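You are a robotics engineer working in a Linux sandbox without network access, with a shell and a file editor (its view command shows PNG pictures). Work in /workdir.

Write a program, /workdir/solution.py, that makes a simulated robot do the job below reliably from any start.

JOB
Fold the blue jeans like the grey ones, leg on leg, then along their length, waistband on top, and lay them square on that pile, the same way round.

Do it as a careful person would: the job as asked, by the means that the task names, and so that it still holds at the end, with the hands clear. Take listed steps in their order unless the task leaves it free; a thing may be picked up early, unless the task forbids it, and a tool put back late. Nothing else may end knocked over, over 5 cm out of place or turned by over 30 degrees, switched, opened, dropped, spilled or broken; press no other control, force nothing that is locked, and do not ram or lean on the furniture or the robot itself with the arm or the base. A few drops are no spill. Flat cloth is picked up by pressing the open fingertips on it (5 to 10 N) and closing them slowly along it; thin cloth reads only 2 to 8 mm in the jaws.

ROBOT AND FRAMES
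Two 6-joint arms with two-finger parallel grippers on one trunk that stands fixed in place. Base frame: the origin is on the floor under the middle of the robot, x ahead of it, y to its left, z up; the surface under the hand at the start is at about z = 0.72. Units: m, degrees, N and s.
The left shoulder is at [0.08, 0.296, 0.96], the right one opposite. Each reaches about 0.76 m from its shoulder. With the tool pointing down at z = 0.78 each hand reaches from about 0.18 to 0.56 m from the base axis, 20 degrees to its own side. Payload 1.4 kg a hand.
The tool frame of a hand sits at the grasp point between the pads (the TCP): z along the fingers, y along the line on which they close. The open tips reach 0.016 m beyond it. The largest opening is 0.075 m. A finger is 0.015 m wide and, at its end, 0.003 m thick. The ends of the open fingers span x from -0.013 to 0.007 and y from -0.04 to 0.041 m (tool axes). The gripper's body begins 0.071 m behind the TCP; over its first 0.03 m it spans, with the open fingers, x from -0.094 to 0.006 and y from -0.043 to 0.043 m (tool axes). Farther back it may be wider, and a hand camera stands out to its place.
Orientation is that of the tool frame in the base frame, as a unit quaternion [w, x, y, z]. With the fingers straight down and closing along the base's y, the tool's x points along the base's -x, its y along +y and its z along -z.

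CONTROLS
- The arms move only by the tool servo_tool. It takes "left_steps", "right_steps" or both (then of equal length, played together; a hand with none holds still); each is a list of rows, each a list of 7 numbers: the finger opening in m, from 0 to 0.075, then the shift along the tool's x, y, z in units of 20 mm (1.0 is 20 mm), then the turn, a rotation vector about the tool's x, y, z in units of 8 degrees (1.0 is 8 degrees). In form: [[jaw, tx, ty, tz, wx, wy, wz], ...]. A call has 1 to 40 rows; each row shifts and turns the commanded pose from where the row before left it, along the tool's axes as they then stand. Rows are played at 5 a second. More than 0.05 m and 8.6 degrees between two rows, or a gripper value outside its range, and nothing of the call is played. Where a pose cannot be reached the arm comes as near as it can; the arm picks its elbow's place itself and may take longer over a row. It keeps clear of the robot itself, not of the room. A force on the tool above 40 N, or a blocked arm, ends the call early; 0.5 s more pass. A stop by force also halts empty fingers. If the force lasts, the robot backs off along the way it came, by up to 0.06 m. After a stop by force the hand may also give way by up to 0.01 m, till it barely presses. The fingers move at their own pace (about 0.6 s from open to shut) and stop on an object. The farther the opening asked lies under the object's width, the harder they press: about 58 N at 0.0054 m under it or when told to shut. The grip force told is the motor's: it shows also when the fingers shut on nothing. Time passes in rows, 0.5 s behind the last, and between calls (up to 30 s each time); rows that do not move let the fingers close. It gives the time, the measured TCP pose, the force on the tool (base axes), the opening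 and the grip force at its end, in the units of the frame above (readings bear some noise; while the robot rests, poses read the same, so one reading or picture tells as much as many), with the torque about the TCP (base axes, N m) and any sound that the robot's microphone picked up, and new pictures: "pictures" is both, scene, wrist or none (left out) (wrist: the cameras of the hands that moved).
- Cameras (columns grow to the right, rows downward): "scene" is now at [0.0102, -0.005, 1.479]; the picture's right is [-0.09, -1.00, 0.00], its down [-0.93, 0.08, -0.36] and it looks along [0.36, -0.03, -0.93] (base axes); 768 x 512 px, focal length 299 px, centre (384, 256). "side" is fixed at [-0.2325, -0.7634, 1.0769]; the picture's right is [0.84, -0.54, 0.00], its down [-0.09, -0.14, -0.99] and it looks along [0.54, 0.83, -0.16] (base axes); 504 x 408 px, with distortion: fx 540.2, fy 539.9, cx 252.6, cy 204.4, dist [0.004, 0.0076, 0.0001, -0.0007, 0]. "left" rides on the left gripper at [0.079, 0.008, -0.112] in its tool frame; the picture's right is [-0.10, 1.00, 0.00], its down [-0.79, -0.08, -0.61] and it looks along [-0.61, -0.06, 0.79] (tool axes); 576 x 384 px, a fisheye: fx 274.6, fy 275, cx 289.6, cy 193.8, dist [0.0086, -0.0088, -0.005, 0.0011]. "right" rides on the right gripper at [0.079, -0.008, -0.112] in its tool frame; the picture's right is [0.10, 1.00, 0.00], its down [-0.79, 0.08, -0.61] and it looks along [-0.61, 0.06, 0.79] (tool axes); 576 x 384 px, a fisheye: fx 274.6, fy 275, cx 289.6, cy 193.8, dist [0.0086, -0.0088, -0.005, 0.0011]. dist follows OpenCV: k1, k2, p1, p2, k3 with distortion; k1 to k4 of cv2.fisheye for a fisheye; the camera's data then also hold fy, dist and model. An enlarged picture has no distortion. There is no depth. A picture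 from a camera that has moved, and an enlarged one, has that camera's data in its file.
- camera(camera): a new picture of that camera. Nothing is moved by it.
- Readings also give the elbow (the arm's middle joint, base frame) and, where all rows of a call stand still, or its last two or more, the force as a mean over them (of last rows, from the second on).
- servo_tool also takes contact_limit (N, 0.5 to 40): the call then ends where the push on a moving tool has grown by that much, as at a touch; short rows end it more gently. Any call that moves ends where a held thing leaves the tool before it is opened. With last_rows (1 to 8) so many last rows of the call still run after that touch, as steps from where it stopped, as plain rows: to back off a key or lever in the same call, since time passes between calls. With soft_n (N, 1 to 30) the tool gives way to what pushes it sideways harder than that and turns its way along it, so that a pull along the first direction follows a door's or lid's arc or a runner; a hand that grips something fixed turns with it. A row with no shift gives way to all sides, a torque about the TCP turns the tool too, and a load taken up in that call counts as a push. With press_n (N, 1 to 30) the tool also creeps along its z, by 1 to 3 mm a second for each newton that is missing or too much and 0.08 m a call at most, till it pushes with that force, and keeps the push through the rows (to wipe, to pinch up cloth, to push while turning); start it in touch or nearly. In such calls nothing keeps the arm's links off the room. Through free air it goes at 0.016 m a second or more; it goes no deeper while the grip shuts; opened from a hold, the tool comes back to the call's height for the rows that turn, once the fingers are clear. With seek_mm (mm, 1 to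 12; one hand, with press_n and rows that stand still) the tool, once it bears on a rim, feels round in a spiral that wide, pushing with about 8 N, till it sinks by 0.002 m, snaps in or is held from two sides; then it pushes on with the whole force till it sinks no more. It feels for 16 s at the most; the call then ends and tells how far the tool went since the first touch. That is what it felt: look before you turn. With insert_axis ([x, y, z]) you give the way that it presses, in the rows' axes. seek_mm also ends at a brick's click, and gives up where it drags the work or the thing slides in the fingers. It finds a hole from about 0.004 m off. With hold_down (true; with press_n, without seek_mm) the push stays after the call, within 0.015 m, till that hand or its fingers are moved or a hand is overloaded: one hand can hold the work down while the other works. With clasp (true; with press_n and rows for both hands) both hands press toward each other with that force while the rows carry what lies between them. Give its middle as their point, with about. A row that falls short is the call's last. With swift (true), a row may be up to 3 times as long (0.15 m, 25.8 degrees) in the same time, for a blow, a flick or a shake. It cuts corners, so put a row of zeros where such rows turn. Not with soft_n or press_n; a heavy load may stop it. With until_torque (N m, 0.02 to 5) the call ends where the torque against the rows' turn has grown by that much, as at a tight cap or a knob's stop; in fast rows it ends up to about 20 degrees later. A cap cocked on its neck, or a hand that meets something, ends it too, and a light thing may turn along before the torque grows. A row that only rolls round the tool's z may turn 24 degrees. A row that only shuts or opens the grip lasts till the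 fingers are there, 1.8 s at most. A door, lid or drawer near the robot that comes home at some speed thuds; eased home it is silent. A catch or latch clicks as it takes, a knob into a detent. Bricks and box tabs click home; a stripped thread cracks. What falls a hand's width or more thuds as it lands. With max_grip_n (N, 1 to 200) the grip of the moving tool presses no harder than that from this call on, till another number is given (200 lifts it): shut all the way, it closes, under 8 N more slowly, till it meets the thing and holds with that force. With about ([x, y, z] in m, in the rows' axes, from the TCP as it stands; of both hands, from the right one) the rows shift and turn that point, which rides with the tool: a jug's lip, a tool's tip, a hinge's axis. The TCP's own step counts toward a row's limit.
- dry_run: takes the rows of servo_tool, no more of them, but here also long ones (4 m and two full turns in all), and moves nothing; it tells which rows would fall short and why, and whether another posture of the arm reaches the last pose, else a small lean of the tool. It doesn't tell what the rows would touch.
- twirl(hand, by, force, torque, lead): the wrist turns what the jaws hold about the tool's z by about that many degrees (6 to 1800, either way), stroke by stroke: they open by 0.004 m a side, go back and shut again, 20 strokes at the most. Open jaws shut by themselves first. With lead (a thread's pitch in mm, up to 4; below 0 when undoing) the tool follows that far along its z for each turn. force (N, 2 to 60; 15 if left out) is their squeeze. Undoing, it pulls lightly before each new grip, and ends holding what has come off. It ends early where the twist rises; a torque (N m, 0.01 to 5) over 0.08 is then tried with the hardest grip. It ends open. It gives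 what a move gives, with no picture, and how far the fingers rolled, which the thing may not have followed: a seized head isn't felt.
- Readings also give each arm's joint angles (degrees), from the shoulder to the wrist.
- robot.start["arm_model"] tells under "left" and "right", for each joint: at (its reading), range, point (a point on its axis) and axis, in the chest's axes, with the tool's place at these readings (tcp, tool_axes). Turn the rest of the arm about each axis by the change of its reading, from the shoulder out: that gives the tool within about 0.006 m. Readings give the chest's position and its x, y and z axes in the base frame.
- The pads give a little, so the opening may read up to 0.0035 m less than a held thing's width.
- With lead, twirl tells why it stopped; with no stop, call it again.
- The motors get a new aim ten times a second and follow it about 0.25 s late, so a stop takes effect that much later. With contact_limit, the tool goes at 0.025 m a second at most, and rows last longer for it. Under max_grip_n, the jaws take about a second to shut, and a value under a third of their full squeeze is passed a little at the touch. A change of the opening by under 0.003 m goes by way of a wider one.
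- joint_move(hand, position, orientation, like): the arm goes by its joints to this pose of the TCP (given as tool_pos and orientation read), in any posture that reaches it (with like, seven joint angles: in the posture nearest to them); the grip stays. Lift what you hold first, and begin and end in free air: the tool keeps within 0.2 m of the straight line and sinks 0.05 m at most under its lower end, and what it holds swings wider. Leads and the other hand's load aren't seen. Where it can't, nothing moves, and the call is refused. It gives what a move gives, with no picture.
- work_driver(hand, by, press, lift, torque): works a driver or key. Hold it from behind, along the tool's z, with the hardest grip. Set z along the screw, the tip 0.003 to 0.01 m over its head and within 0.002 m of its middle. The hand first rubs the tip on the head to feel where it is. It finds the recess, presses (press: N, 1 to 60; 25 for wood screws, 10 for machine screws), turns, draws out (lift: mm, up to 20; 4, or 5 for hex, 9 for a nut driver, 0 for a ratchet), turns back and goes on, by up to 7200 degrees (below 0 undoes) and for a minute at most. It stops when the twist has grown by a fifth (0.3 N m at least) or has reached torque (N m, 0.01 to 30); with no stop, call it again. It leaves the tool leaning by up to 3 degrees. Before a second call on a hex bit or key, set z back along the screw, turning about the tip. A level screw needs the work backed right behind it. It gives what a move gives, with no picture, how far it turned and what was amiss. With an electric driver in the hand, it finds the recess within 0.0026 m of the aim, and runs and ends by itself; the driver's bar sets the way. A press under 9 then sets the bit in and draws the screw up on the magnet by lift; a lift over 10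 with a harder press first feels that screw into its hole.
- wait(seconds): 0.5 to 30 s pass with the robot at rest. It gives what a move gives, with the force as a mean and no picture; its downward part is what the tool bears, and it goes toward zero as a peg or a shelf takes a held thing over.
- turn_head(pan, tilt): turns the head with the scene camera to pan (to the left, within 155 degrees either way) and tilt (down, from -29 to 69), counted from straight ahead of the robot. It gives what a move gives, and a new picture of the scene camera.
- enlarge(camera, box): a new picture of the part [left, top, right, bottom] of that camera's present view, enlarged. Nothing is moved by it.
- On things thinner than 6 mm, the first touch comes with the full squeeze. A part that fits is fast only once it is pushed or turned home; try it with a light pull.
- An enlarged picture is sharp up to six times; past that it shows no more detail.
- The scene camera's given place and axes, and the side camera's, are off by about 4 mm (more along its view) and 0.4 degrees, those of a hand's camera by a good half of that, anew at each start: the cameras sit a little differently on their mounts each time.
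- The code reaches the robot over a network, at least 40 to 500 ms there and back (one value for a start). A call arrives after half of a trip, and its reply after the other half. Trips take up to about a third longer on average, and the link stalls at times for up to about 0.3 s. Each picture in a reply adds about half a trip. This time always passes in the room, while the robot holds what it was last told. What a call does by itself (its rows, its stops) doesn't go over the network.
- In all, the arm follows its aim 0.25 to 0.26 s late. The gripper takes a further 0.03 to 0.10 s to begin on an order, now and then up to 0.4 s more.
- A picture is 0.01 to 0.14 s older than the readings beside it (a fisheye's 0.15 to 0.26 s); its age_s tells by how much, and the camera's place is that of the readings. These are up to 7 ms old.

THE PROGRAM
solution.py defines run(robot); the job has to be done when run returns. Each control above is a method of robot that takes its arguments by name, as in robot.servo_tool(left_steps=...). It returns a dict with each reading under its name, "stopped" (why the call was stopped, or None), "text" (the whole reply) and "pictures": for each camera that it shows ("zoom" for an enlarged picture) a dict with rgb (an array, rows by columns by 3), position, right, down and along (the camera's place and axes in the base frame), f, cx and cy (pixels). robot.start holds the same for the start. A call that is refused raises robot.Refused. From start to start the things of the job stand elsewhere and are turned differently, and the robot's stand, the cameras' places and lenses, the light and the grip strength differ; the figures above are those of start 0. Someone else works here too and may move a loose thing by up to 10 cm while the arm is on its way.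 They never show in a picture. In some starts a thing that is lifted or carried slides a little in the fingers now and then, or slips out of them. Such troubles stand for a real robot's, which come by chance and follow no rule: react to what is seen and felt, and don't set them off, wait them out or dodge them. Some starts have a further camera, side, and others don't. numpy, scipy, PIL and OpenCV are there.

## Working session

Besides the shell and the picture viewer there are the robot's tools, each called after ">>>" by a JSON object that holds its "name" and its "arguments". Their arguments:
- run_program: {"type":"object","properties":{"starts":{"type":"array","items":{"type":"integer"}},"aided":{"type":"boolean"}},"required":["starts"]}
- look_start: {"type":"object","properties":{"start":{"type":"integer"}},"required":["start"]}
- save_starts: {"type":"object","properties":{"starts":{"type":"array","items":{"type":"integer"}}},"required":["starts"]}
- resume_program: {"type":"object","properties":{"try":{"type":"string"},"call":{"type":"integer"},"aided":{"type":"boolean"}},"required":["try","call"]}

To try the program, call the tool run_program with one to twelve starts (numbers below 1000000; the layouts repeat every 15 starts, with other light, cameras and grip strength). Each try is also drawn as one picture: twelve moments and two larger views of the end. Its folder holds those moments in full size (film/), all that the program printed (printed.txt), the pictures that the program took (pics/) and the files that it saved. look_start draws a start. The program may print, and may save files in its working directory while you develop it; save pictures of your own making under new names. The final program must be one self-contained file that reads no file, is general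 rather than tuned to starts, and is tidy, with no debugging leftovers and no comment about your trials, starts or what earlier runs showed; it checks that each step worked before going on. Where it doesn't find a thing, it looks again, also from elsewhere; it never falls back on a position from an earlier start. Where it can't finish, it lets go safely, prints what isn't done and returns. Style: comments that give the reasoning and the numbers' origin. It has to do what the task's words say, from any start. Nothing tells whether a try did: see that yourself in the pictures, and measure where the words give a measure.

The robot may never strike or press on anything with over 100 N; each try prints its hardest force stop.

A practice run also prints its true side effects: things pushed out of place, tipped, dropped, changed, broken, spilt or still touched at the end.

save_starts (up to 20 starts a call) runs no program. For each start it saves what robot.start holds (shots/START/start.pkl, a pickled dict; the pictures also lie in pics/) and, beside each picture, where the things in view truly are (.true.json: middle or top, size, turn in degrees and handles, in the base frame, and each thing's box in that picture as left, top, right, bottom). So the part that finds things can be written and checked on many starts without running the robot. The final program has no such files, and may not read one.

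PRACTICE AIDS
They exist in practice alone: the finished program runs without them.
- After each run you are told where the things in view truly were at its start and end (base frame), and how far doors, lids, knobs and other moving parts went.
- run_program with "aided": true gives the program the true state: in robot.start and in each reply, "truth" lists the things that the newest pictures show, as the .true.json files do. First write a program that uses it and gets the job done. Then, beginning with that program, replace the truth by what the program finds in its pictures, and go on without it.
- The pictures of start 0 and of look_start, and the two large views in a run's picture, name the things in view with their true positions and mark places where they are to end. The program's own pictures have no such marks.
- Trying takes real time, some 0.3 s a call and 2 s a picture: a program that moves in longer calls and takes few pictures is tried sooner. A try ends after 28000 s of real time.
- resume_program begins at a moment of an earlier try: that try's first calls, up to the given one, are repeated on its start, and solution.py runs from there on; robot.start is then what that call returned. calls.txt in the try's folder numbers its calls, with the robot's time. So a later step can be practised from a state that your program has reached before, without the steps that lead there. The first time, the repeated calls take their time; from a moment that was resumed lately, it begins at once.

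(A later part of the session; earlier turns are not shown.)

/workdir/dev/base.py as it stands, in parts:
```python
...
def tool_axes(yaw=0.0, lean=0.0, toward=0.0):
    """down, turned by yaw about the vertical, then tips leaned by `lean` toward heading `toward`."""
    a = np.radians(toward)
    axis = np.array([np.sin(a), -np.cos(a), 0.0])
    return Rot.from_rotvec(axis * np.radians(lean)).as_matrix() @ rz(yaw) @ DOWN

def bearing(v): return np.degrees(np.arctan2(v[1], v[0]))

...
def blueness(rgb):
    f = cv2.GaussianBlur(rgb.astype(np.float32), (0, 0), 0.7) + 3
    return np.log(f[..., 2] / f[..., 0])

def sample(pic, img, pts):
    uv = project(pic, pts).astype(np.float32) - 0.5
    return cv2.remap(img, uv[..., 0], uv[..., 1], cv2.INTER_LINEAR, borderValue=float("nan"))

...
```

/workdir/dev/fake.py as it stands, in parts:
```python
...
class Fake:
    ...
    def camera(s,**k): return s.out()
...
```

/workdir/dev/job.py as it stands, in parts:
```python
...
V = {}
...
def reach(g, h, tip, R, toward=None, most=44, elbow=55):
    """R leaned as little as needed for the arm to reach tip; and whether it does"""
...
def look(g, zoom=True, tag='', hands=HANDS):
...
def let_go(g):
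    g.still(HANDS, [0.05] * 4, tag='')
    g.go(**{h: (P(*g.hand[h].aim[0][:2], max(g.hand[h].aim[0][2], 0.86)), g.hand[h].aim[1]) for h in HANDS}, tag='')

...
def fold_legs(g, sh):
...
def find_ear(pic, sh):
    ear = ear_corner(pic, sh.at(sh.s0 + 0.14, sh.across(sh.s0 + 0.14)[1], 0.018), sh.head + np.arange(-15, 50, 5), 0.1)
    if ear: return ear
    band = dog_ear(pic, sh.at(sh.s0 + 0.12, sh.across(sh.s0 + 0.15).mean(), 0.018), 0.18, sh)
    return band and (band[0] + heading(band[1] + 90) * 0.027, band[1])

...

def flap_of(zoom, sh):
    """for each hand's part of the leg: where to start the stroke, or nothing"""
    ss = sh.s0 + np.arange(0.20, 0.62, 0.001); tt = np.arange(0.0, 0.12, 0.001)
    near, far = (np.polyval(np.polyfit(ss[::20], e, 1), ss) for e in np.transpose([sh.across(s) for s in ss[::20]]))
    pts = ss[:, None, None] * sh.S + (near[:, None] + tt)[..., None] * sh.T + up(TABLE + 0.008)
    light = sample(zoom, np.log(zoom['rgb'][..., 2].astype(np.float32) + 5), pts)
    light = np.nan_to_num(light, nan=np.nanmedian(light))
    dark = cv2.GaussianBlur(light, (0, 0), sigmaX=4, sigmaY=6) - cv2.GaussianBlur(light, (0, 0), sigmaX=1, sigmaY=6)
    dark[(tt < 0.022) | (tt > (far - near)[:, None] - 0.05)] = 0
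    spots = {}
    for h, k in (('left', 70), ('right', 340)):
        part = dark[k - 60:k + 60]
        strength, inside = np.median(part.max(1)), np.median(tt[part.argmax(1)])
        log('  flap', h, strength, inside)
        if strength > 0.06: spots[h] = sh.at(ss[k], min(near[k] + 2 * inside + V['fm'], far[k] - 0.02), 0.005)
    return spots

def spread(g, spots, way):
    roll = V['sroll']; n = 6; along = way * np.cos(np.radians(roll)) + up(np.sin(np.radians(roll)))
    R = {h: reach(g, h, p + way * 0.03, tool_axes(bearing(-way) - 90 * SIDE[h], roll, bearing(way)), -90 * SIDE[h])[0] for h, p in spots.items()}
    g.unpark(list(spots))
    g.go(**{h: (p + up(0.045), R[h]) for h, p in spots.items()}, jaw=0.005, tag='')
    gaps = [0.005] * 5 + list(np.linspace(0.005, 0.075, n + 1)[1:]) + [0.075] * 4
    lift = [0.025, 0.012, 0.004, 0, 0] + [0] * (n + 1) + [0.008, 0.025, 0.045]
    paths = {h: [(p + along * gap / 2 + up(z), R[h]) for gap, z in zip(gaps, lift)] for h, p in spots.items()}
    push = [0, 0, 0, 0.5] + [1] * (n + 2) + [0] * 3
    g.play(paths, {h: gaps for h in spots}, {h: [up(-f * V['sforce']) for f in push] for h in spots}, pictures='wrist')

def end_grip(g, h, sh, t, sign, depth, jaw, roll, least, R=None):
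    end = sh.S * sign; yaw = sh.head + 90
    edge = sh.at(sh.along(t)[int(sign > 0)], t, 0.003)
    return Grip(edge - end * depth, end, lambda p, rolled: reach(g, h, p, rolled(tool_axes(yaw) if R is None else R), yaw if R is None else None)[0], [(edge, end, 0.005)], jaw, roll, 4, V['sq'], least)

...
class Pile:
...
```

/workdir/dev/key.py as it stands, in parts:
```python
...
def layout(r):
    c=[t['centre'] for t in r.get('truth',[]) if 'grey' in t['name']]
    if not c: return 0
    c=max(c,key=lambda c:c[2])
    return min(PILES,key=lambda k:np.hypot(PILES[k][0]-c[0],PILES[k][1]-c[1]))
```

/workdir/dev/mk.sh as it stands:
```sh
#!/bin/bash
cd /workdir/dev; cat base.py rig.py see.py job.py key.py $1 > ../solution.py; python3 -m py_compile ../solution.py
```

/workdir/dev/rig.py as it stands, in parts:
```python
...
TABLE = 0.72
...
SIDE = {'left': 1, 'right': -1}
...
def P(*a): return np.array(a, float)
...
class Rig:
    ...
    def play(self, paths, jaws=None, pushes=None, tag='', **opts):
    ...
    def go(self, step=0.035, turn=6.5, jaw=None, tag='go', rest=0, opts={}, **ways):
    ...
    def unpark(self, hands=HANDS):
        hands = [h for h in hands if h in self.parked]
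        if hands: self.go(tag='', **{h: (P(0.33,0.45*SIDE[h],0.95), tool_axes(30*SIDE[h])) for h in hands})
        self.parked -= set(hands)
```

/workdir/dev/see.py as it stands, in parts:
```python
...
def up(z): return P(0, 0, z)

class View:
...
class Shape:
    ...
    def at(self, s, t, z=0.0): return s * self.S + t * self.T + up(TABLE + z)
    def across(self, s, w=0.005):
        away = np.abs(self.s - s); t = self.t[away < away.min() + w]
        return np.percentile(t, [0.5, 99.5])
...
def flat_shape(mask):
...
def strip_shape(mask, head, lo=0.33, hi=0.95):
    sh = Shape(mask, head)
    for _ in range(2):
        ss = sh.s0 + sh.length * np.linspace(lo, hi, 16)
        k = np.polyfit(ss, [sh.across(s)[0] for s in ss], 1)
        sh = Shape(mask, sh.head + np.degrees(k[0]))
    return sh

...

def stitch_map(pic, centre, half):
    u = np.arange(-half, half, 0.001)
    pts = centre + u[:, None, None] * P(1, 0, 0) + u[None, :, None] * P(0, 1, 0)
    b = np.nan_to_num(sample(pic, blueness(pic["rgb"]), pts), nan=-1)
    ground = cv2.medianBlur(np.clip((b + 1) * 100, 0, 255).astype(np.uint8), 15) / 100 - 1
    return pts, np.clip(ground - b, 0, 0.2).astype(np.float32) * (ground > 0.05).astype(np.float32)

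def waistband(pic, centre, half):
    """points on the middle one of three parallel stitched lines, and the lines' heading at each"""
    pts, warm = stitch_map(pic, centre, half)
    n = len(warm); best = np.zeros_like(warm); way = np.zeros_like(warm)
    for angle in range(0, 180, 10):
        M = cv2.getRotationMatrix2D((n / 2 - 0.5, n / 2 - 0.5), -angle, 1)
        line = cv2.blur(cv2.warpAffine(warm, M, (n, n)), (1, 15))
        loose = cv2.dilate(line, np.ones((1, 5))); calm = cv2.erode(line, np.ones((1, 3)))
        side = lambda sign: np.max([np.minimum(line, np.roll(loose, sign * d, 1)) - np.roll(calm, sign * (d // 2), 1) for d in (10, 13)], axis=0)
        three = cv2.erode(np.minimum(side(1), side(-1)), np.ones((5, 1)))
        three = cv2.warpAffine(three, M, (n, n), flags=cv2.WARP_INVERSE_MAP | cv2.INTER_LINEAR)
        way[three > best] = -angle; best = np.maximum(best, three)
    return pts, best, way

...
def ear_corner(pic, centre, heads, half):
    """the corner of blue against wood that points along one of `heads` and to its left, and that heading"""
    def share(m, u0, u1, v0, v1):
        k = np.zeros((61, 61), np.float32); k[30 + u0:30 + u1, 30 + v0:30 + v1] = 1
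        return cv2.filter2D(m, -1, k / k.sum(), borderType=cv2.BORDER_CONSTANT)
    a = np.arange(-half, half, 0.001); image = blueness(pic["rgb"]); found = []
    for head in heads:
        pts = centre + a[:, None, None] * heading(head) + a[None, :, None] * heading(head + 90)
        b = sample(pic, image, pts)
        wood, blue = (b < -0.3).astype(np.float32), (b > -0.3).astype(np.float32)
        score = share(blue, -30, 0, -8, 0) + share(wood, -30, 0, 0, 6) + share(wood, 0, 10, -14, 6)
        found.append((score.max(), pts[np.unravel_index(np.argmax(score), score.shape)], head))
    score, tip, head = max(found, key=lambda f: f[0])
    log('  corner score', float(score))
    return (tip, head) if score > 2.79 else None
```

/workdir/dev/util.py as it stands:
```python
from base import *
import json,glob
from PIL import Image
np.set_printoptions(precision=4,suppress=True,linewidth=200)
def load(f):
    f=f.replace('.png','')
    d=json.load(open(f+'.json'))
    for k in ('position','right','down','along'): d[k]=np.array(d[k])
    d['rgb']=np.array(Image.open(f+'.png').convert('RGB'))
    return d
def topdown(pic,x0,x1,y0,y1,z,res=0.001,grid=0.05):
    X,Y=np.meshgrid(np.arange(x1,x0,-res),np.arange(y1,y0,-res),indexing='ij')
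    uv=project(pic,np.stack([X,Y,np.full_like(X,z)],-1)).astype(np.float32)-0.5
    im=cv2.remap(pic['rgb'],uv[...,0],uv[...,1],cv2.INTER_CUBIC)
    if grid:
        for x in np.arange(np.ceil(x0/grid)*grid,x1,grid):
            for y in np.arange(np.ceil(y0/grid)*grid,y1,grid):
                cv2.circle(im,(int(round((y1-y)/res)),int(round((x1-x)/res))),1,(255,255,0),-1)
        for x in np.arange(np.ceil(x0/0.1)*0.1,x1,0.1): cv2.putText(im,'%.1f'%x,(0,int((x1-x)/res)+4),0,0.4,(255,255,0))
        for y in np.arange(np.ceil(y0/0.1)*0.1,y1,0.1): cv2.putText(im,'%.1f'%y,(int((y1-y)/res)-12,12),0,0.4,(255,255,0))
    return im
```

View /workdir/pics/m.png

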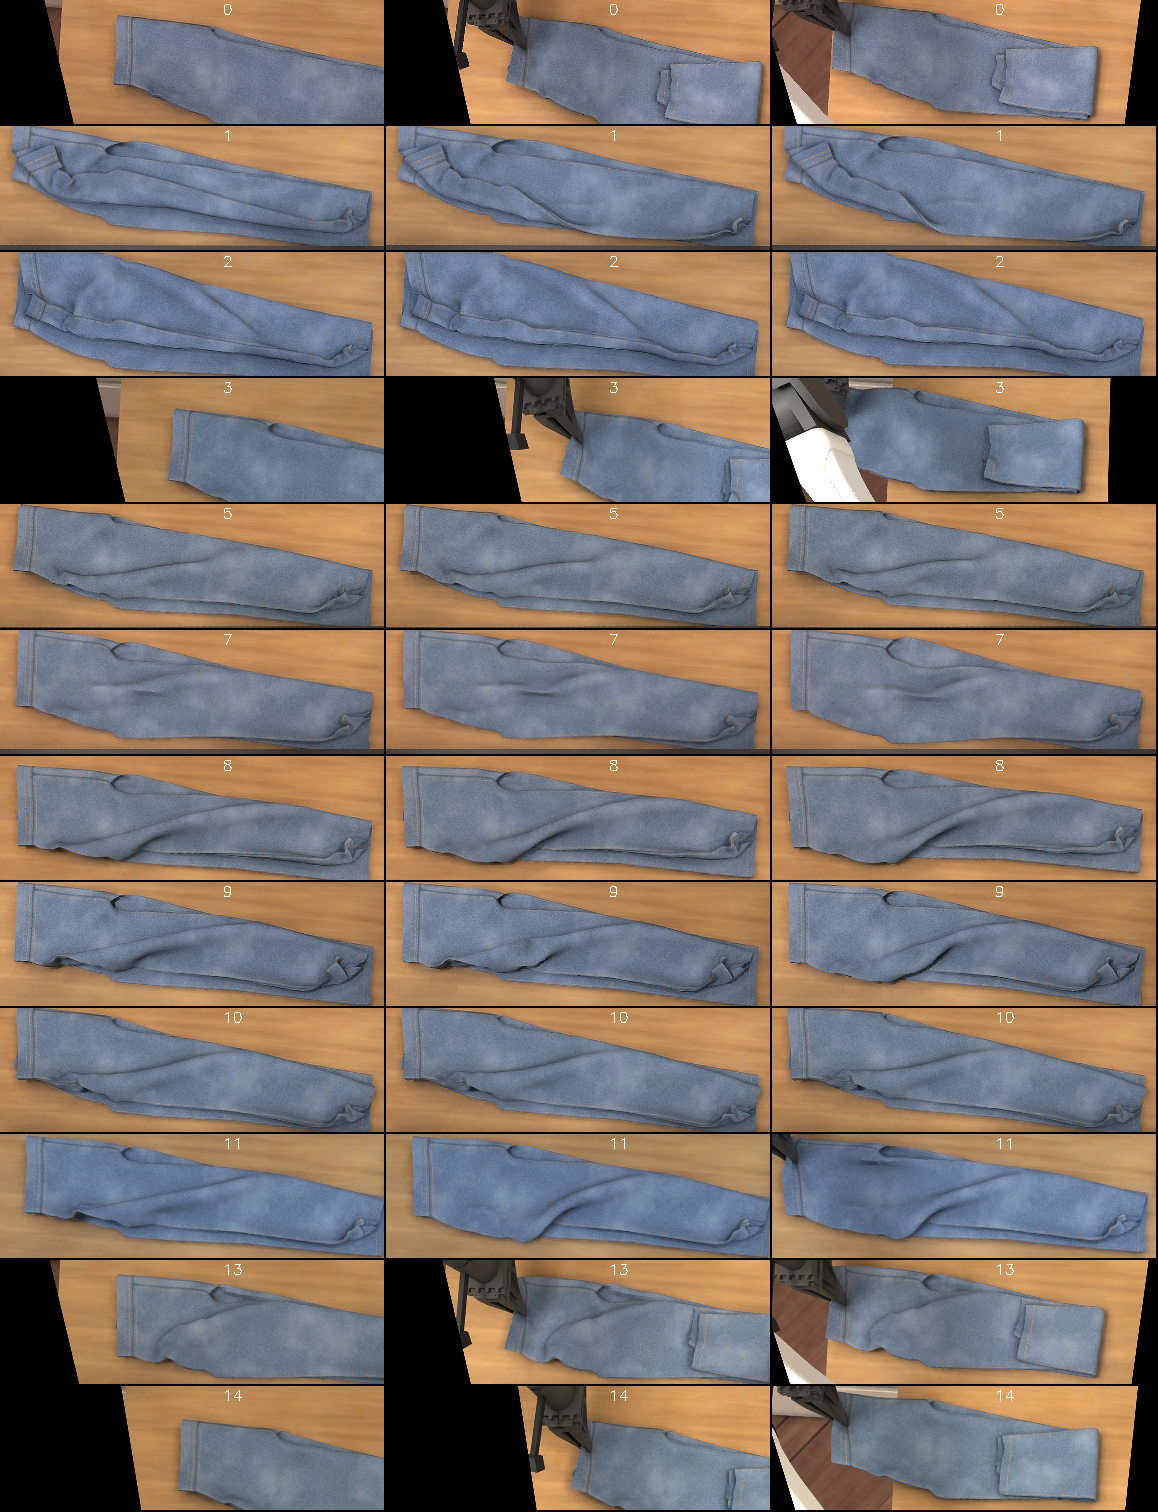

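```bash
cd /workdir/dev; cp job.py job_035.py; cp see.py see_035.py; python3 - <<'E'
import re
s=open('see.py').read()
a=s.index('def stitch_map'); b=s.index('def waistband')
s=s[:a]+'''def stitches(pic, pts):
    b = np.nan_to_num(sample(pic, blueness(pic["rgb"]), pts), nan=-1)
    ground = cv2.medianBlur(np.clip((b + 1) * 100, 0, 255).astype(np.uint8), 15) / 100 - 1
    return np.clip(ground - b, 0, 0.2).astype(np.float32) * (ground > 0.05).astype(np.float32)

def stitch_map(pic, centre, half):
    u = np.arange(-half, half, 0.001)
    pts = centre + u[:, None, None] * P(1, 0, 0) + u[None, :, None] * P(0, 1, 0)
    return pts, stitches(pic, pts)

def outseam(pic, sh, s):
    """how far the top leg's outer seam lies inside the near edge at s; and the edge's t"""
    ds = np.arange(-0.035, 0.035, 0.001); tt = np.arange(0, 0.115 if s < 0.12 else 0.135, 0.001)
    slope, near = np.polyfit(ds[::10], [sh.across(sh.s0 + s + d)[0] for d in ds[::10]], 1)
    wide = np.arange(-0.02, 0.16, 0.001)
    warm = stitches(pic, (sh.s0 + s + ds)[:, None, None] * sh.S + ((near + slope * ds)[:, None] + wide)[..., None] * sh.T + up(TABLE + 0.012))
    line = np.max([np.median([np.roll(row, -round(1000 * d * k)) for row, d in zip(warm, ds)], axis=0) for k in np.arange(-0.35, 0.36, 0.025)], axis=0)[20:20 + len(tt)]
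    log('  seam %.2f: %d mm, %d' % (s, 1000 * tt[line.argmax()], 1000 * line.max()))
    return (tt[line.argmax()] if line.max() > 0.033 else 0), near

'''+s[b:]
open('see.py','w').write(s)
s=open('job.py').read()
a=s.index('def flap_of'); b=s.index('def end_grip')
s=s[:a]+'''def flap_of(zoom, sh):
    """for each hand's part of the leg: where to start the stroke, or nothing"""
    seen = {s: outseam(zoom, sh, s) for s in (0.075, 0.16, 0.27, 0.4, 0.53)}
    spot = lambda s: (sh.at(sh.s0 + s, seen[s][1] + seen[s][0] + V['fm'], 0.005), seen[s][0])
    spots = {}
    if seen[0.27][0] > 0.045: spots['left'] = spot(0.27)
    elif seen[0.075][0] > 0.04: spots['left'] = spot(0.075)
    if seen[0.53][0] > 0.045 and seen[0.4][0] > 0.04: spots['right'] = spot(0.53)
    return spots

def spread(g, spots, way):
    roll = V['sroll']; n = 6; along = way * np.cos(np.radians(roll)) + up(np.sin(np.radians(roll)))
    R = {h: reach(g, h, p + way * 0.03, tool_axes(bearing(-way) - 90 * SIDE[h], roll, bearing(way)), -90 * SIDE[h])[0] for h, (p, _) in spots.items()}
    g.unpark(list(spots))
    g.go(**{h: (p + up(0.045), R[h]) for h, (p, _) in spots.items()}, jaw=0.005, tag='')
    push = [0, 0, 0, 0.5] + [1] * (n + 2) + [0] * 4
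    paths, jaws = {}, {}
    for h, (p, gap) in spots.items():
        wide = min(0.075, gap + V['fm'] + 0.005); more = max(0, gap + V['fm'] - 0.075 - V['fe'])
        jaws[h] = [0.005] * 5 + list(np.linspace(0.005, wide, n + 1)[1:]) + [wide] * 5
        lift = [0.025, 0.012, 0.004, 0, 0] + [0] * (n + 1) + [0.006, 0.008, 0.025, 0.045]
        on = [0] * (n + 6) + [0.3, 0.8, 1, 1]
        paths[h] = [(p + along * w / 2 + up(z) + way * more * a, R[h]) for w, z, a in zip(jaws[h], lift, on)]
    g.play(paths, jaws, {h: [up(-f * V['sforce']) for f in push] for h in spots}, pictures='wrist', tag='spread')

'''+s[b:]
open('job.py','w').write(s)
E
cat > exp30.py <<'E'
def run(robot):
    import warnings; warnings.simplefilter('ignore')
    g=Rig(robot)
    robot.turn_head(pan=-5,tilt=60)
    V.update(K=12,sl=0.08,sr=0.036,jaw=0.05,inset=0.016,puff=0.006,least=0.0028,dl=0.055,dr=0.044,adv=0.018,z=0.02,YL=45,YR=45,lm=20,pl=0.005,pr=-0.04,pull=0.013,hr=0.85,fmax=45,frate=30,
             e0=0.02,e1=0.012,hz=0.95,deeper=0,fl=5,
             cd=0.03,ci=0.018,cz=0.007,cj=0.06,cr=13,cf=3.5,cs=2,cb=0.015,ch=1,co=0.6,
             fm=0.014,fe=0.0,sroll=12,sforce=3,dh=0.035,zh=0.012,oh=0.03,nh=0.03,rh=12,sq=2.5,most=0.0078,
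             dw=0.05,jw=0.07,rw=13,back=0.028,tw=-0.005,lw=-5,cant=0,short=15,ob=0.14,ow=0.04,nw=0.02,tc=0.008,dc=0.058,rc=20,comb=0.02,fo=0.02,cw=4,mo=0.02,ms=8)
    v=look(g,False,'flat'); k=layout(robot.camera(camera='scene')); k=int(k in (1,10,7,9,11,8)); log('variant',k)
    V.update([dict(),dict(deeper=0.007)][k])
    sh=flat_shape(v.blue); pile=Pile(v); log('pile',pile.centre,pile.head,pile.length,pile.ends)
    try:
        log('legs'); fold_legs(g,sh)
        for i in range(4):
            v=look(g,tag='legs'); sh=strip_shape(v.blue,sh.head)
            log('strip',round(sh.length,3),round(sh.area,4),round(sh.head,1),[np.ptp(sh.across(sh.s0+s)) for s in (0.03,0.1,0.2,0.3,0.45,0.68)])
            log('  ear?',find_ear(v.zoom,sh))
            spots=flap_of(v.zoom,sh)
            if not spots or i==3: break
            spread(g,spots,-sh.T)
    except Again as e: log('GAVE UP',e); let_go(g)
E
./mk.sh exp30.py; cat > tseam3.py <<'E'
from util import *
import sys,re
exec(open('rig.py').read()); exec(open('see.py').read())
out=[]
log=lambda *a: out.append(a[0][7:])
for d in sorted(sum([glob.glob(f'/workdir/runs/{r}_*') for r in sys.argv[1:]],[])):
    fs=sorted(glob.glob(d+'/pics/*.png')); z=[i for i,f in enumerate(fs) if f.endswith('zoom.png')]
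    k=z[0]; out=[]
    sh=strip_shape(View(load(fs[k-1])).blue,-95); pic=load(fs[k])
    for s in (0.075,0.16,0.27,0.4,0.53): outseam(pic,sh,s)
    print(d[-7:],' | '.join('%-18s'%o for o in out))
E
python3 tseam3.py 027; python3 fake.py 0 1 2 8
```

```text
_start0 0.07: 5 mm, 1      | 0.16: 4 mm, 12     | 0.27: 3 mm, 3      | 0.40: 3 mm, 7      | 0.53: 4 mm, 33    
_start1 0.07: 105 mm, 56   | 0.16: 77 mm, 66    | 0.27: 101 mm, 81   | 0.40: 125 mm, 78   | 0.53: 54 mm, 92   
start10 0.07: 9 mm, 10     | 0.16: 22 mm, 50    | 0.27: 24 mm, 84    | 0.40: 23 mm, 110   | 0.53: 18 mm, 73   
start11 0.07: 85 mm, 1     | 0.16: 17 mm, 71    | 0.27: 30 mm, 65    | 0.40: 26 mm, 97    | 0.53: 21 mm, 116  
start13 0.07: 94 mm, 4     | 0.16: 83 mm, 2     | 0.27: 124 mm, 0    | 0.40: 4 mm, 27     | 0.53: 15 mm, 124  
start14 0.07: 96 mm, 2     | 0.16: 5 mm, 17     | 0.27: 4 mm, 2      | 0.40: 5 mm, 36     | 0.53: 10 mm, 101  
_start2 0.07: 69 mm, 57    | 0.16: 71 mm, 74    | 0.27: 82 mm, 84    | 0.40: 62 mm, 65    | 0.53: 56 mm, 92   
_start3 0.07: 93 mm, 0     | 0.16: 4 mm, 3      | 0.27: 3 mm, 3      | 0.40: 3 mm, 9      | 0.53: 6 mm, 55    
_start5 0.07: 6 mm, 7      | 0.16: 14 mm, 51    | 0.27: 27 mm, 74    | 0.40: 26 mm, 109   | 0.53: 24 mm, 122  
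_start7 0.07: 96 mm, 4     | 0.16: 41 mm, 0     | 0.27: 94 mm, 1     | 0.40: 4 mm, 27     | 0.53: 14 mm, 121  
_start8 0.07: 29 mm, 1     | 0.16: 91 mm, 0     | 0.27: 25 mm, 56    | 0.40: 30 mm, 89    | 0.53: 31 mm, 92   
_start9 0.07: 11 mm, 5     | 0.16: 13 mm, 55    | 0.27: 32 mm, 92    | 0.40: 28 mm, 112   | 0.53: 23 mm, 76   
start 0 time 35 calls 19
start 1 time 35 calls 19
start 2 time 36 calls 19
start 8 time 36 calls 19
```

>>> {"name": "run_program", "arguments": {"starts": [225,226,227,228,229,230,232,233,234,235,236,239], "aided": true}}

```text
start 225: the program ran to its end; ended at 44 s after 21 calls; force stops 0; side effects: none; picture: runs/036_start225/film.png
truly, at the start (base frame, m): blue jeans middle [0.417, 0.023, 0.724]
truly, at the end (base frame, m): blue jeans middle [0.304, 0.03, 0.727]; folded grey jeans middle [0.358, -0.507, 0.76], turned -88.0 degrees; folded grey jeans middle [0.366, -0.505, 0.733], turned -91.0 degrees; gold baseball topper middle [0.191, -0.952, 0.763], turned 45.0 degrees

start 226: the program ran to its end; ended at 46 s after 21 calls; force stops 0; side effects: none; picture: runs/036_start226/film.png
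truly, at the start (base frame, m): blue jeans middle [0.417, 0.023, 0.724]
truly, at the end (base frame, m): blue jeans middle [0.305, 0.032, 0.728]; folded grey jeans middle [0.349, -0.503, 0.76], turned -76.0 degrees; folded grey jeans middle [0.357, -0.5, 0.733], turned -79.0 degrees; gold baseball topper middle [0.191, -0.952, 0.763], turned 45.0 degrees

start 227: the program ran to its end; ended at 42 s after 21 calls; force stops 0; side effects: none; picture: runs/036_start227/film.png
truly, at the start (base frame, m): blue jeans middle [0.452, -0.154, 0.724]
truly, at the end (base frame, m): blue jeans middle [0.339, -0.147, 0.728]; folded grey jeans middle [0.398, -0.686, 0.76], turned -96.0 degrees; folded grey jeans middle [0.406, -0.686, 0.733], turned -98.0 degrees

start 228: the program ran to its end; ended at 72 s after 27 calls; force stops 0; side effects: none; picture: runs/036_start228/film.png
truly, at the start (base frame, m): blue jeans middle [0.487, 0.023, 0.724]
truly, at the end (base frame, m): blue jeans middle [0.387, 0.03, 0.728]; folded grey jeans middle [0.408, -0.523, 0.76], turned -92.0 degrees; folded grey jeans middle [0.416, -0.522, 0.733], turned -95.0 degrees

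start 229: the program ran to its end; ended at 97 s after 39 calls; force stops 0; side effects: none; picture: runs/036_start229/film.png
truly, at the start (base frame, m): blue jeans middle [0.452, 0.129, 0.724]
truly, at the end (base frame, m): blue jeans middle [0.344, 0.134, 0.727]; gold baseball topper middle [0.226, -0.846, 0.763], turned 45.0 degrees; gold acorn nut middle [0.322, -0.842, 0.74], turned 45.0 degrees; folded grey jeans middle [0.423, -0.394, 0.76], turned -100.0 degrees

start 230: the program ran to its end; ended at 60 s after 30 calls; force stops 0; side effects: none; picture: runs/036_start230/film.png
truly, at the start (base frame, m): blue jeans middle [0.417, -0.048, 0.724]; folded grey jeans middle [0.375, -0.574, 0.76], turned -112.0 degrees
truly, at the end (base frame, m): blue jeans middle [0.305, -0.038, 0.727]; folded grey jeans middle [0.375, -0.574, 0.76], turned -112.0 degrees; folded grey jeans middle [0.383, -0.576, 0.733], turned -115.0 degrees

start 232: the program ran to its end; ended at 73 s after 34 calls; force stops 0; side effects: none; picture: runs/036_start232/film.png
truly, at the start (base frame, m): blue jeans middle [0.417, -0.048, 0.724]
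truly, at the end (base frame, m): blue jeans middle [0.301, -0.034, 0.727]; folded grey jeans middle [0.364, -0.58, 0.76], turned -100.0 degrees; folded grey jeans middle [0.372, -0.581, 0.733], turned -103.0 degrees

start 233: the program ran to its end; ended at 72 s after 34 calls; force stops 0; side effects: none; picture: runs/036_start233/film.png
truly, at the start (base frame, m): blue jeans middle [0.523, 0.059, 0.724]; folded grey jeans middle [0.506, -0.447, 0.76], turned -105.0 degrees
truly, at the end (base frame, m): blue jeans middle [0.402, 0.07, 0.726]; gold baseball topper middle [0.297, -0.917, 0.763], turned 45.0 degrees

start 234: the program ran to its end; ended at 65 s after 28 calls; force stops 0; side effects: none; picture: runs/036_start234/film.png
truly, at the start (base frame, m): blue jeans middle [0.452, -0.012, 0.724]
truly, at the end (base frame, m): blue jeans middle [0.339, 0.001, 0.727]; folded grey jeans middle [0.381, -0.554, 0.76], turned -91.0 degrees; folded grey jeans middle [0.389, -0.553, 0.733], turned -94.0 degrees

start 235: the program ran to its end; ended at 62 s after 27 calls; force stops 0; side effects: none; picture: runs/036_start235/film.png
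truly, at the start (base frame, m): blue jeans middle [0.417, 0.023, 0.724]
truly, at the end (base frame, m): blue jeans middle [0.304, 0.03, 0.727]; folded grey jeans middle [0.405, -0.505, 0.76], turned -108.0 degrees; folded grey jeans middle [0.413, -0.507, 0.733], turned -110.0 degrees; gold baseball topper middle [0.191, -0.952, 0.763], turned 45.0 degrees

start 236: the program ran to its end; ended at 43 s after 21 calls; force stops 0; side effects: none; picture: runs/036_start236/film.png
truly, at the start (base frame, m): blue jeans middle [0.487, 0.023, 0.724]
truly, at the end (base frame, m): blue jeans middle [0.377, 0.032, 0.728]; folded grey jeans middle [0.466, -0.465, 0.76], turned -111.0 degrees

start 239: the program ran to its end; ended at 74 s after 34 calls; force stops 0; side effects: none; picture: runs/036_start239/film.png
truly, at the start (base frame, m): blue jeans middle [0.452, -0.083, 0.724]
truly, at the end (base frame, m): blue jeans middle [0.336, -0.072, 0.727]; folded grey jeans middle [0.394, -0.619, 0.76], turned -93.0 degrees; folded grey jeans middle [0.402, -0.618, 0.733], turned -95.0 degrees
```

```bash
cd /workdir/dev; for d in ../runs/036_*; do echo == $d; grep -E "variant|MISS|  w |strip|seam|drift|ear|GAVE|!!" $d/log.txt | tr '\n' ' ' | sed 's/strip/\nstrip/g; s/  seam//g; s/corner score//g'; echo; done; python3 stages.py 036 0.002 all 0 1 -1
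```

```text
== ../runs/036_start225
variant 0   w ['left', 'right'] [0.0031 0.0048] [9.5 8.5] [0.0031 0.0047] [57.9  7. ]   off [0.0058 0.0059 0.    ] [ 0.0078 -0.0151 -0.    ] drift 0.0085 -0.002 
strip 0.714 0.1098 -95.5 [0.1329 0.1567 0.1778 0.1649 0.1444 0.1355]   ear? None  0.07: 6 mm, 5  0.16: 7 mm, 49  0.27: 15 mm, 77  0.40: 20 mm, 113  0.53: 26 mm, 125 
== ../runs/036_start226
variant 1   w ['left', 'right'] [0.0052 0.0055] [6.6 8.7] [0.0051 0.0054] [ 7.8 13.3]   off [ 0.0024  0.0201 -0.    ] [0.0143 0.001  0.    ] drift 0.0074 -0.002 
strip 0.719 0.1103 -95.6 [0.1316 0.1546 0.1777 0.1628 0.1487 0.1323]   ear? None  0.07: 10 mm, 14  0.16: 25 mm, 64  0.27: 25 mm, 76  0.40: 23 mm, 108  0.53: 22 mm, 136 
== ../runs/036_start227
variant 0   w ['left', 'right'] [0.0083 0.0062] [6.4 7.3] [0.0077 0.0064] [16.3  5.6]   off [-0.0059 -0.0255  0.    ] [-0.003  -0.0122  0.    ] drift 0.0074 -0.0022 
strip 0.716 0.1093 -95.3 [0.1327 0.1602 0.182  0.1689 0.1464 0.1206]   ear? None  0.07: 22 mm, 56  0.16: 28 mm, 53  0.27: 20 mm, 65  0.40: 15 mm, 99  0.53: 13 mm, 136 
== ../runs/036_start228
variant 0   w ['left', 'right'] [0.0048 0.0052] [7.  9.2] [0.0044 0.0052] [12.3 14. ]   off [0.0095 0.0075 0.    ] [ 0.018 -0.014  0.   ] drift 0.0101 -0.002 
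strip 0.714 0.1162 -94.3 [0.1445 0.1727 0.1876 0.1719 0.1563 0.139 ]   ear? None  0.07: 45 mm, 44  0.16: 45 mm, 64  0.27: 41 mm, 73  0.40: 40 mm, 97  0.53: 38 mm, 128 
strip 0.713 0.1164 -94.3 [0.1424 0.1724 0.1904 0.172  0.1565 0.1386]   ear? None  0.07: 28 mm, 39  0.16: 43 mm, 66  0.27: 40 mm, 75  0.40: 40 mm, 96  0.53: 38 mm, 128 
== ../runs/036_start229
variant 0   w ['left', 'right'] [0.0052 0.0029] [8.3 7.4] [0.0044 0.0019] [ 8.6 59.2]   MISS ['right']   w ['right'] [0.0031] [8.2] [0.002] [60.1]   MISS ['right']   w ['right'] [0.0046] [10.5] [0.0045] [59.8]   off [0.0025 0.0087 0.    ] [ 0.006   0.0187 -0.    ] drift 0.0096 -0.002 
strip 0.719 0.1105 -94.2 [0.1426 0.1725 0.1896 0.1699 0.1368 0.1214]   ear? None  0.07: 56 mm, 46  0.16: 99 mm, 60  0.27: 120 mm, 74  0.40: 89 mm, 63  0.53: 68 mm, 79 
strip 0.717 0.1101 -94.4 [0.1406 0.1704 0.1861 0.1705 0.1383 0.1225]   ear? None  0.07: 24 mm, 60  0.16: 18 mm, 67  0.27: 15 mm, 80  0.40: 6 mm, 53  0.53: 4 mm, 24 
== ../runs/036_start230
variant 0   w ['left', 'right'] [0.0062 0.0085] [8.4 8.3] [0.0023 0.0081] [51.4 14.5]   MISS ['left']   w ['left'] [0.0058] [9.7] [0.0049] [6.9]   off [ 0.0058 -0.02    0.    ] [ 0.0106  0.0023 -0.    ] drift 0.0114 -0.002 
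strip 0.715 0.113 -95.8 [0.143  0.1721 0.1779 0.1691 0.1471 0.1291]   ear? None  0.07: 22 mm, 72  0.16: 18 mm, 72  0.27: 19 mm, 82  0.40: 20 mm, 105  0.53: 25 mm, 134 
== ../runs/036_start232
variant 1   w ['left', 'right'] [0.0035 0.0041] [7.6 7.4] [0.0035 0.0021] [52.1 51.9]   MISS ['right']   w ['right'] [0.0061] [10.8] [0.0054] [9.7]   off [-0.0005  0.0167 -0.    ] [0.0069 0.0202 0.    ] drift 0.0069 -0.002 
strip 0.723 0.1056 -95.1 [0.1131 0.1507 0.1667 0.1664 0.1373 0.1265]   ear? None  0.07: 21 mm, 14  0.16: 97 mm, 84  0.27: 120 mm, 82  0.40: 131 mm, 74  0.53: 66 mm, 79 
strip 0.716 0.1135 -92.7 [0.1481 0.1752 0.1933 0.1802 0.1388 0.1268]   ear? None  0.07: 106 mm, 1  0.16: 78 mm, 1  0.27: 90 mm, 2  0.40: 132 mm, 88  0.53: 11 mm, 77 
== ../runs/036_start233
variant 0   w ['left', 'right'] [0.0017 0.0046] [9.3 5.8] [0.0017 0.0045] [53.5  8.2]   MISS ['left']   w ['left'] [0.0052] [12.1] [0.0051] [12.]   off [0.0015 0.0013 0.    ] [-0.0036  0.0016 -0.    ] drift 0.0275 -0.0022 
strip 0.713 0.1043 -96.4 [0.1232 0.1514 0.1796 0.1625 0.1364 0.121 ]   ear? None  0.07: 89 mm, 77  0.16: 114 mm, 43  0.27: 131 mm, 64  0.40: 90 mm, 54  0.53: 58 mm, 91 
strip 0.696 0.1159 -89.6 [0.1541 0.18   0.206  0.182  0.1541 0.12  ]   ear? None  0.07: 108 mm, 1  0.16: 88 mm, 0  0.27: 105 mm, 0  0.40: 132 mm, 1  0.53: 127 mm, 42 
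== ../runs/036_start234
variant 1   w ['left', 'right'] [0.0024 0.0047] [8.4 9.2] [0.0024 0.0018] [21.8 52.9]   MISS ['left', 'right']   w ['left', 'right'] [0.004  0.0032] [ 9.6 10.5] [0.004  0.0029] [53.2  7.4]   off [-0.0051  0.0029 -0.    ] [0.0052 0.0027 0.    ] drift 0.0181 -0.002 
strip 0.722 0.1135 -95.4 [0.1512 0.176  0.1773 0.1658 0.1447 0.1408]   ear? None  0.07: 106 mm, 1  0.16: 108 mm, 1  0.27: 5 mm, 19  0.40: 22 mm, 104  0.53: 37 mm, 85 
== ../runs/036_start235
variant 1   w ['left', 'right'] [0.0055 0.0054] [10.   8.6] [0.0054 0.0053] [12.5 14.2]   off [ 0.015 -0.005  0.   ] [ 0.0073 -0.0144 -0.    ] drift 0.008 -0.0019 
strip 0.713 0.1093 -95.2 [0.1268 0.1546 0.1773 0.1665 0.1444 0.1346]   ear? None  0.07: 78 mm, 57  0.16: 110 mm, 75  0.27: 122 mm, 79  0.40: 80 mm, 90  0.53: 39 mm, 62 
strip 0.709 0.1086 -95.5 [0.1352 0.1564 0.1781 0.1626 0.1444 0.1327]   ear? None  0.07: 98 mm, 4  0.16: 4 mm, 15  0.27: 8 mm, 55  0.40: 13 mm, 95  0.53: 22 mm, 135 
== ../runs/036_start236
variant 1   w ['left', 'right'] [0.005  0.0052] [7.9 7.3] [0.0049 0.0052] [ 9.8 15.6]   off [ 0.0101  0.0008 -0.    ] [ 0.021  -0.0065 -0.    ] drift 0.0081 -0.002 
strip 0.709 0.1078 -94.5 [0.1345 0.1544 0.1766 0.1607 0.1465 0.1284]   ear? None  0.07: 14 mm, 39  0.16: 33 mm, 68  0.27: 32 mm, 92  0.40: 25 mm, 100  0.53: 23 mm, 132 
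== ../runs/036_start239
variant 0   w ['left', 'right'] [0.006  0.0023] [5.6 8.1] [0.0061 0.0023] [21.2 54.2]   MISS ['right']   w ['right'] [0.0051] [9.9] [0.0047] [8.8]   off [ 0.0079 -0.0046 -0.    ] [ 0.0183  0.0022 -0.    ] drift 0.009 -0.002 
strip 0.723 0.1064 -94.3 [0.1273 0.1543 0.1721 0.166  0.1381 0.1225]   ear? None  0.07: 61 mm, 43  0.16: 91 mm, 76  0.27: 105 mm, 76  0.40: 69 mm, 83  0.53: 37 mm, 80 
strip 0.72 0.1132 -93.4 [0.1481 0.1756 0.1923 0.1776 0.14   0.1226]   ear? None  0.07: 107 mm, 0  0.16: 93 mm, 0  0.27: 78 mm, 1  0.40: 134 mm, 45  0.53: 12 mm, 87 
```

View /workdir/pics/m.png

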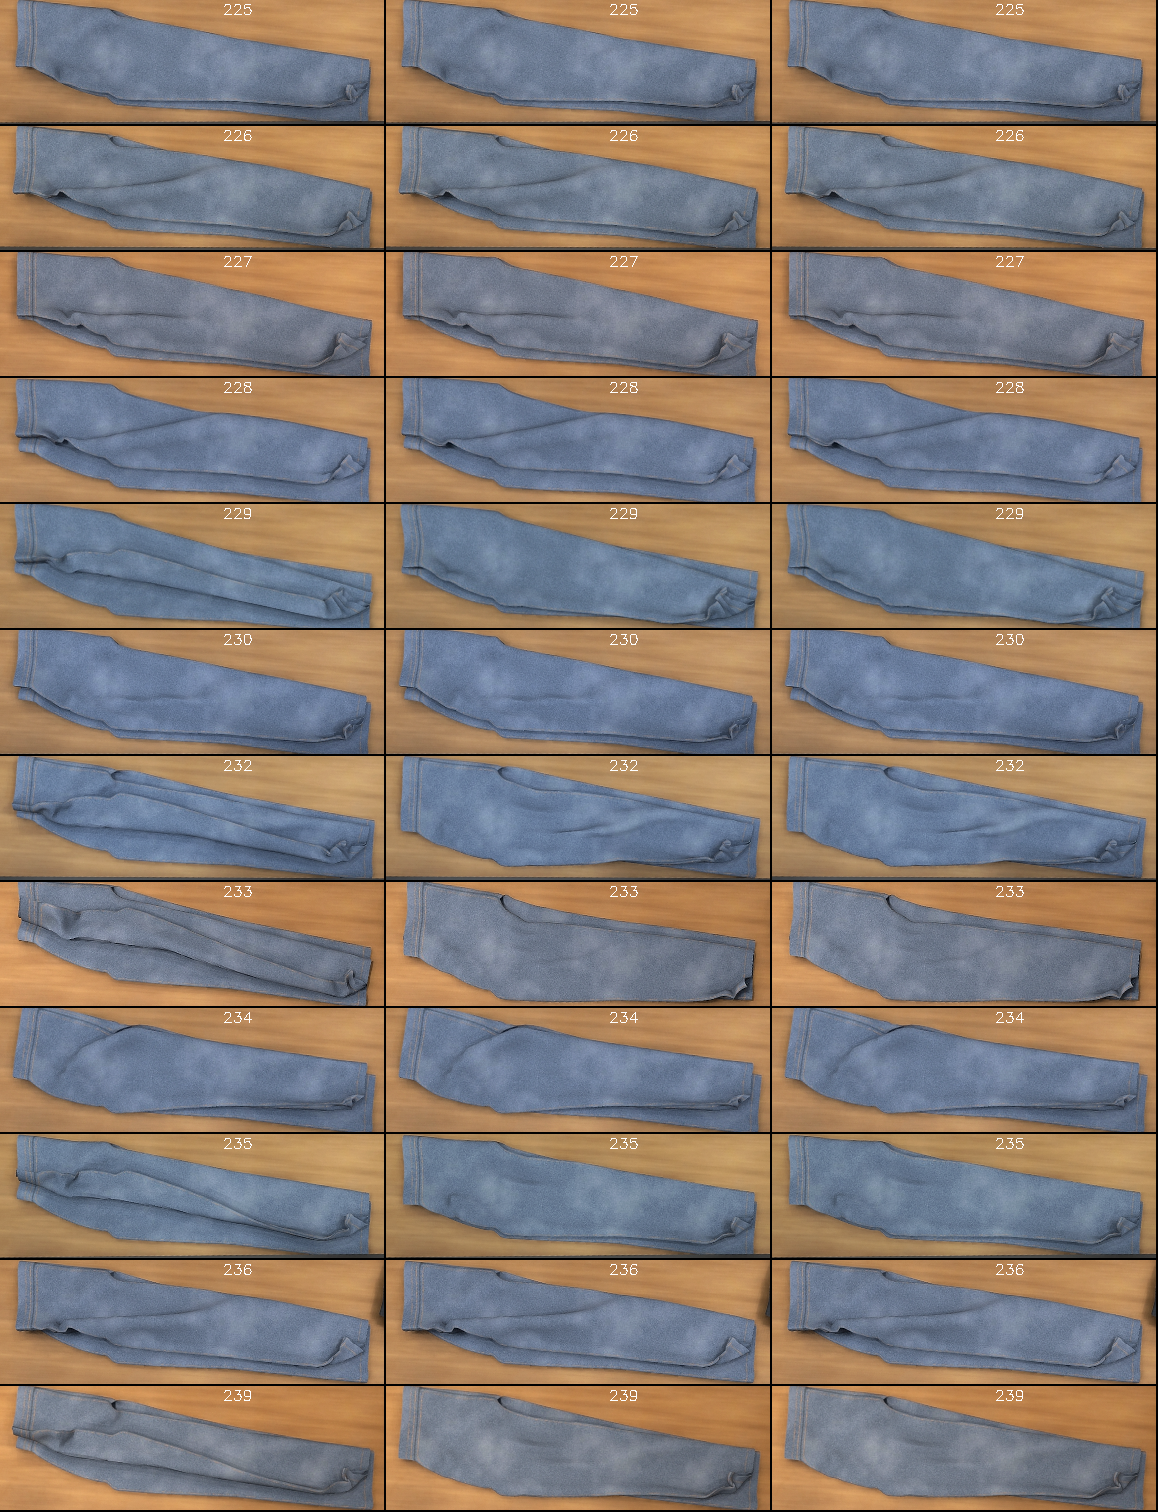

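```bash
cd /workdir/dev; ls ../runs/032_start180/pics/*.png | xargs -n1 basename | tr '\n' ' '; python3 - <<'E'
from util import *
ims=[]
for s in (180,182,184,185,188,191):
    fs=sorted(glob.glob(f'/workdir/runs/032_start{s}/pics/*.png'))
    z=[i for i,f in enumerate(fs) if f.endswith('zoom.png')]
    sc=[f for f in fs[z[-2]:] if f.endswith('scene.png')]
    row=[topdown(load(f),0.1,0.75,-0.95,-0.05,0.774,0.003,grid=0)[:216,:299] for f in [fs[z[-2]-1]]+sc[:3]]
    ims.append(np.hstack(row))
Image.fromarray(np.vstack(ims)).save('/workdir/pics/m.png')
E
grep -hE "misfit|pull |flip" ../runs/032_*/log.txt | cut -c1-150 | head -60
```

```text
000_left.png 000_right.png 000_scene.png 000_side.png 001_scene.png 003_scene.png 007_left.png 007_right.png 009_left.png 009_right.png 011_left.png 011_right.png 021_scene.png 022_zoom.png 024_left.png 027_left.png 028_left.png 031_left.png 031_scene.png 032_left.png 032_scene.png 036_scene.png 037_zoom.png 040_left.png 043_left.png 044_left.png 050_right.png 052_right.png 054_right.png 061_scene.png 062_zoom.png 064_scene.png 065_zoom.png 066_left.png 066_scene.png 070_scene.png 071_zoom.png 075_right.png 077_right.png 078_right.png 081_right.png 081_scene.png 082_right.png 082_scene.png 083_right.png 083_scene.png 084_right.png 084_scene.png 087_scene.png 088_zoom.png   pull 0.050 [[19.75, 0.0], [15.67, 0.02], [15.0, 0.05]]
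pull   t=114.6 L [0.365 0.39  0.743] err [-7. -3. -1.] [-1.  1.  0.] F [-5.1 -3.1  1.2] w 0.006 
  near far 0.2118 0.3913 end [0.2087 0.399 ] t 0.2936 short 16.3487 flip 180
  misfit [-0.0043  0.0054  0.    ] 6.6665
  pull 0.300 [[27.6, 0.18], [27.6, 0.2], [24.36, 0.22], [20.87, 0.25], [17.75, 0.28], [15.0, 0.3]]
pull   t=89.4 L [0.481 0.449 0.744] err [-3. -6.  1.] [-1.  0.  0.] F [-10.5  -5.6   0.7] w 0.0043 
  near far 0.2949 0.5007 end [0.2919 0.5024] t 0.3898 short 17.0489 flip 180
  misfit [0.0225 0.0057 0.    ] 4.3634
  misfit [ 0.0022 -0.0024  0.    ] -1.5015
  pull 0.000 [[15.0, 0.0]]
  near far 0.2793 0.4601 end [0.2759 0.4308] t 0.3617 short 14.8136 flip 0
  misfit [-0.015  0.008  0.   ] -23.4721
  misfit [ 0.0007 -0.0046  0.    ] -16.3327
  misfit [ 0.0245 -0.002   0.    ] -8.0142
  pull 0.000 [[15.0, 0.0]]
  near far 0.2362 0.4241 end [0.2341 0.4285] t 0.3221 short 0.0 flip 0
  misfit [-0.0036  0.0175  0.    ] 4.7309
pull   t=87.1 L [0.369 0.291 0.742] err [-5. -1. -2.] [0. 1. 0.] F [-5.4 -1.8  0.8] w 0.0047 
  pull 0.000 [[15.0, 0.0]]
  near far 0.2206 0.3992 end [0.2136 0.411 ] t 0.3019 short 0.0 flip 0
  misfit [-0.0016  0.0166  0.    ] 6.4586
  pull 0.200 [[21.42, 0.0], [21.42, 0.02], [21.42, 0.05], [21.42, 0.08], [21.42, 0.1], [20.87, 0.12], [17.82, 0.15], [15.09, 0.18], [15.0, 0.2]]
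pull   t=131.7 L [0.431 0.504 0.742] err [-2. -4. -1.] [-0.  0.  0.] F [-8.8 -6.9  0.6] w 0.0051 
  near far 0.2872 0.4812 end [0.2811 0.4879] t 0.3762 short 18.7831 flip 180
  misfit [0.0061 0.005  0.    ] 3.8226
  pull 0.000 [[15.0, 0.0]]
  near far 0.2219 0.3932 end [0.2252 0.4071] t 0.2996 short 14.0666 flip 0
  misfit [0.0019 0.0125 0.    ] 7.4326
pull   t=140.9 L [0.492 0.394 0.742] err [-4. -3. -1.] [-0.  1. -0.] F [-9.  -3.2 -0.4] w 0.006 
  pull 0.000 [[15.0, 0.0]]
  near far 0.3282 0.4995 end [0.3257 0.5134] t 0.4058 short 0.0 flip 0
  misfit [-0.0206 -0.0014  0.    ] 8.3675
  misfit [-0.0065  0.0049  0.    ] -0.3074
  pull 0.150 [[21.5, 0.0], [21.5, 0.02], [21.5, 0.05], [20.86, 0.08], [17.94, 0.1], [15.32, 0.12], [15.0, 0.15]]
pull   t=152.3 L [0.427 0.446 0.743] err [-4. -6. -0.] [-1.  1. -0.] F [-7.5 -4.6  1.4] w 0.0066 
  near far 0.2785 0.4823 end [0.279  0.4812] t 0.3724 short 21.5044 flip 0
  misfit [-0.009   0.0188  0.    ] -2.9401
  misfit [-0.0022  0.0024  0.    ] -2.3366
  pull 0.000 [[15.0, 0.0]]
  near far 0.2168 0.3968 end [0.2143 0.4077] t 0.2988 short 0.0 flip 0
  misfit [-0.0016  0.0091  0.    ] 4.6479
pull   t=69.5 L [0.469 0.366 0.742] err [-2. -1. -1.] [-1.  1.  0.] F [-9.7 -3.8  1. ] w 0.0077 
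  pull 0.000 [[15.0, 0.0]]
  near far 0.3081 0.4981 end [0.305  0.5164] t 0.3951 short 0.0 flip 0
  misfit [0.0112 0.0098 0.    ] 10.6092
  misfit [0.0049 0.0032 0.    ] 4.6255
  pull 0.175 [[24.67, 0.05], [24.67, 0.08], [23.86, 0.1], [19.91, 0.12], [16.45, 0.15], [15.0, 0.18]]
pull   t=141.3 L [0.441 0.403 0.744] err [-5. -4.  1.] [-1.  1. -0.] F [-8.1 -3.8  1.7] w 0.0068 
  near far 0.2825 0.4468 end [0.2804 0.455 ] t 0.3566 short 18.4893 flip 180
  misfit [-0.0166 -0.0117  0.    ] -5.2883
  misfit [-0.0083 -0.0015  0.    ] -4.8904
```

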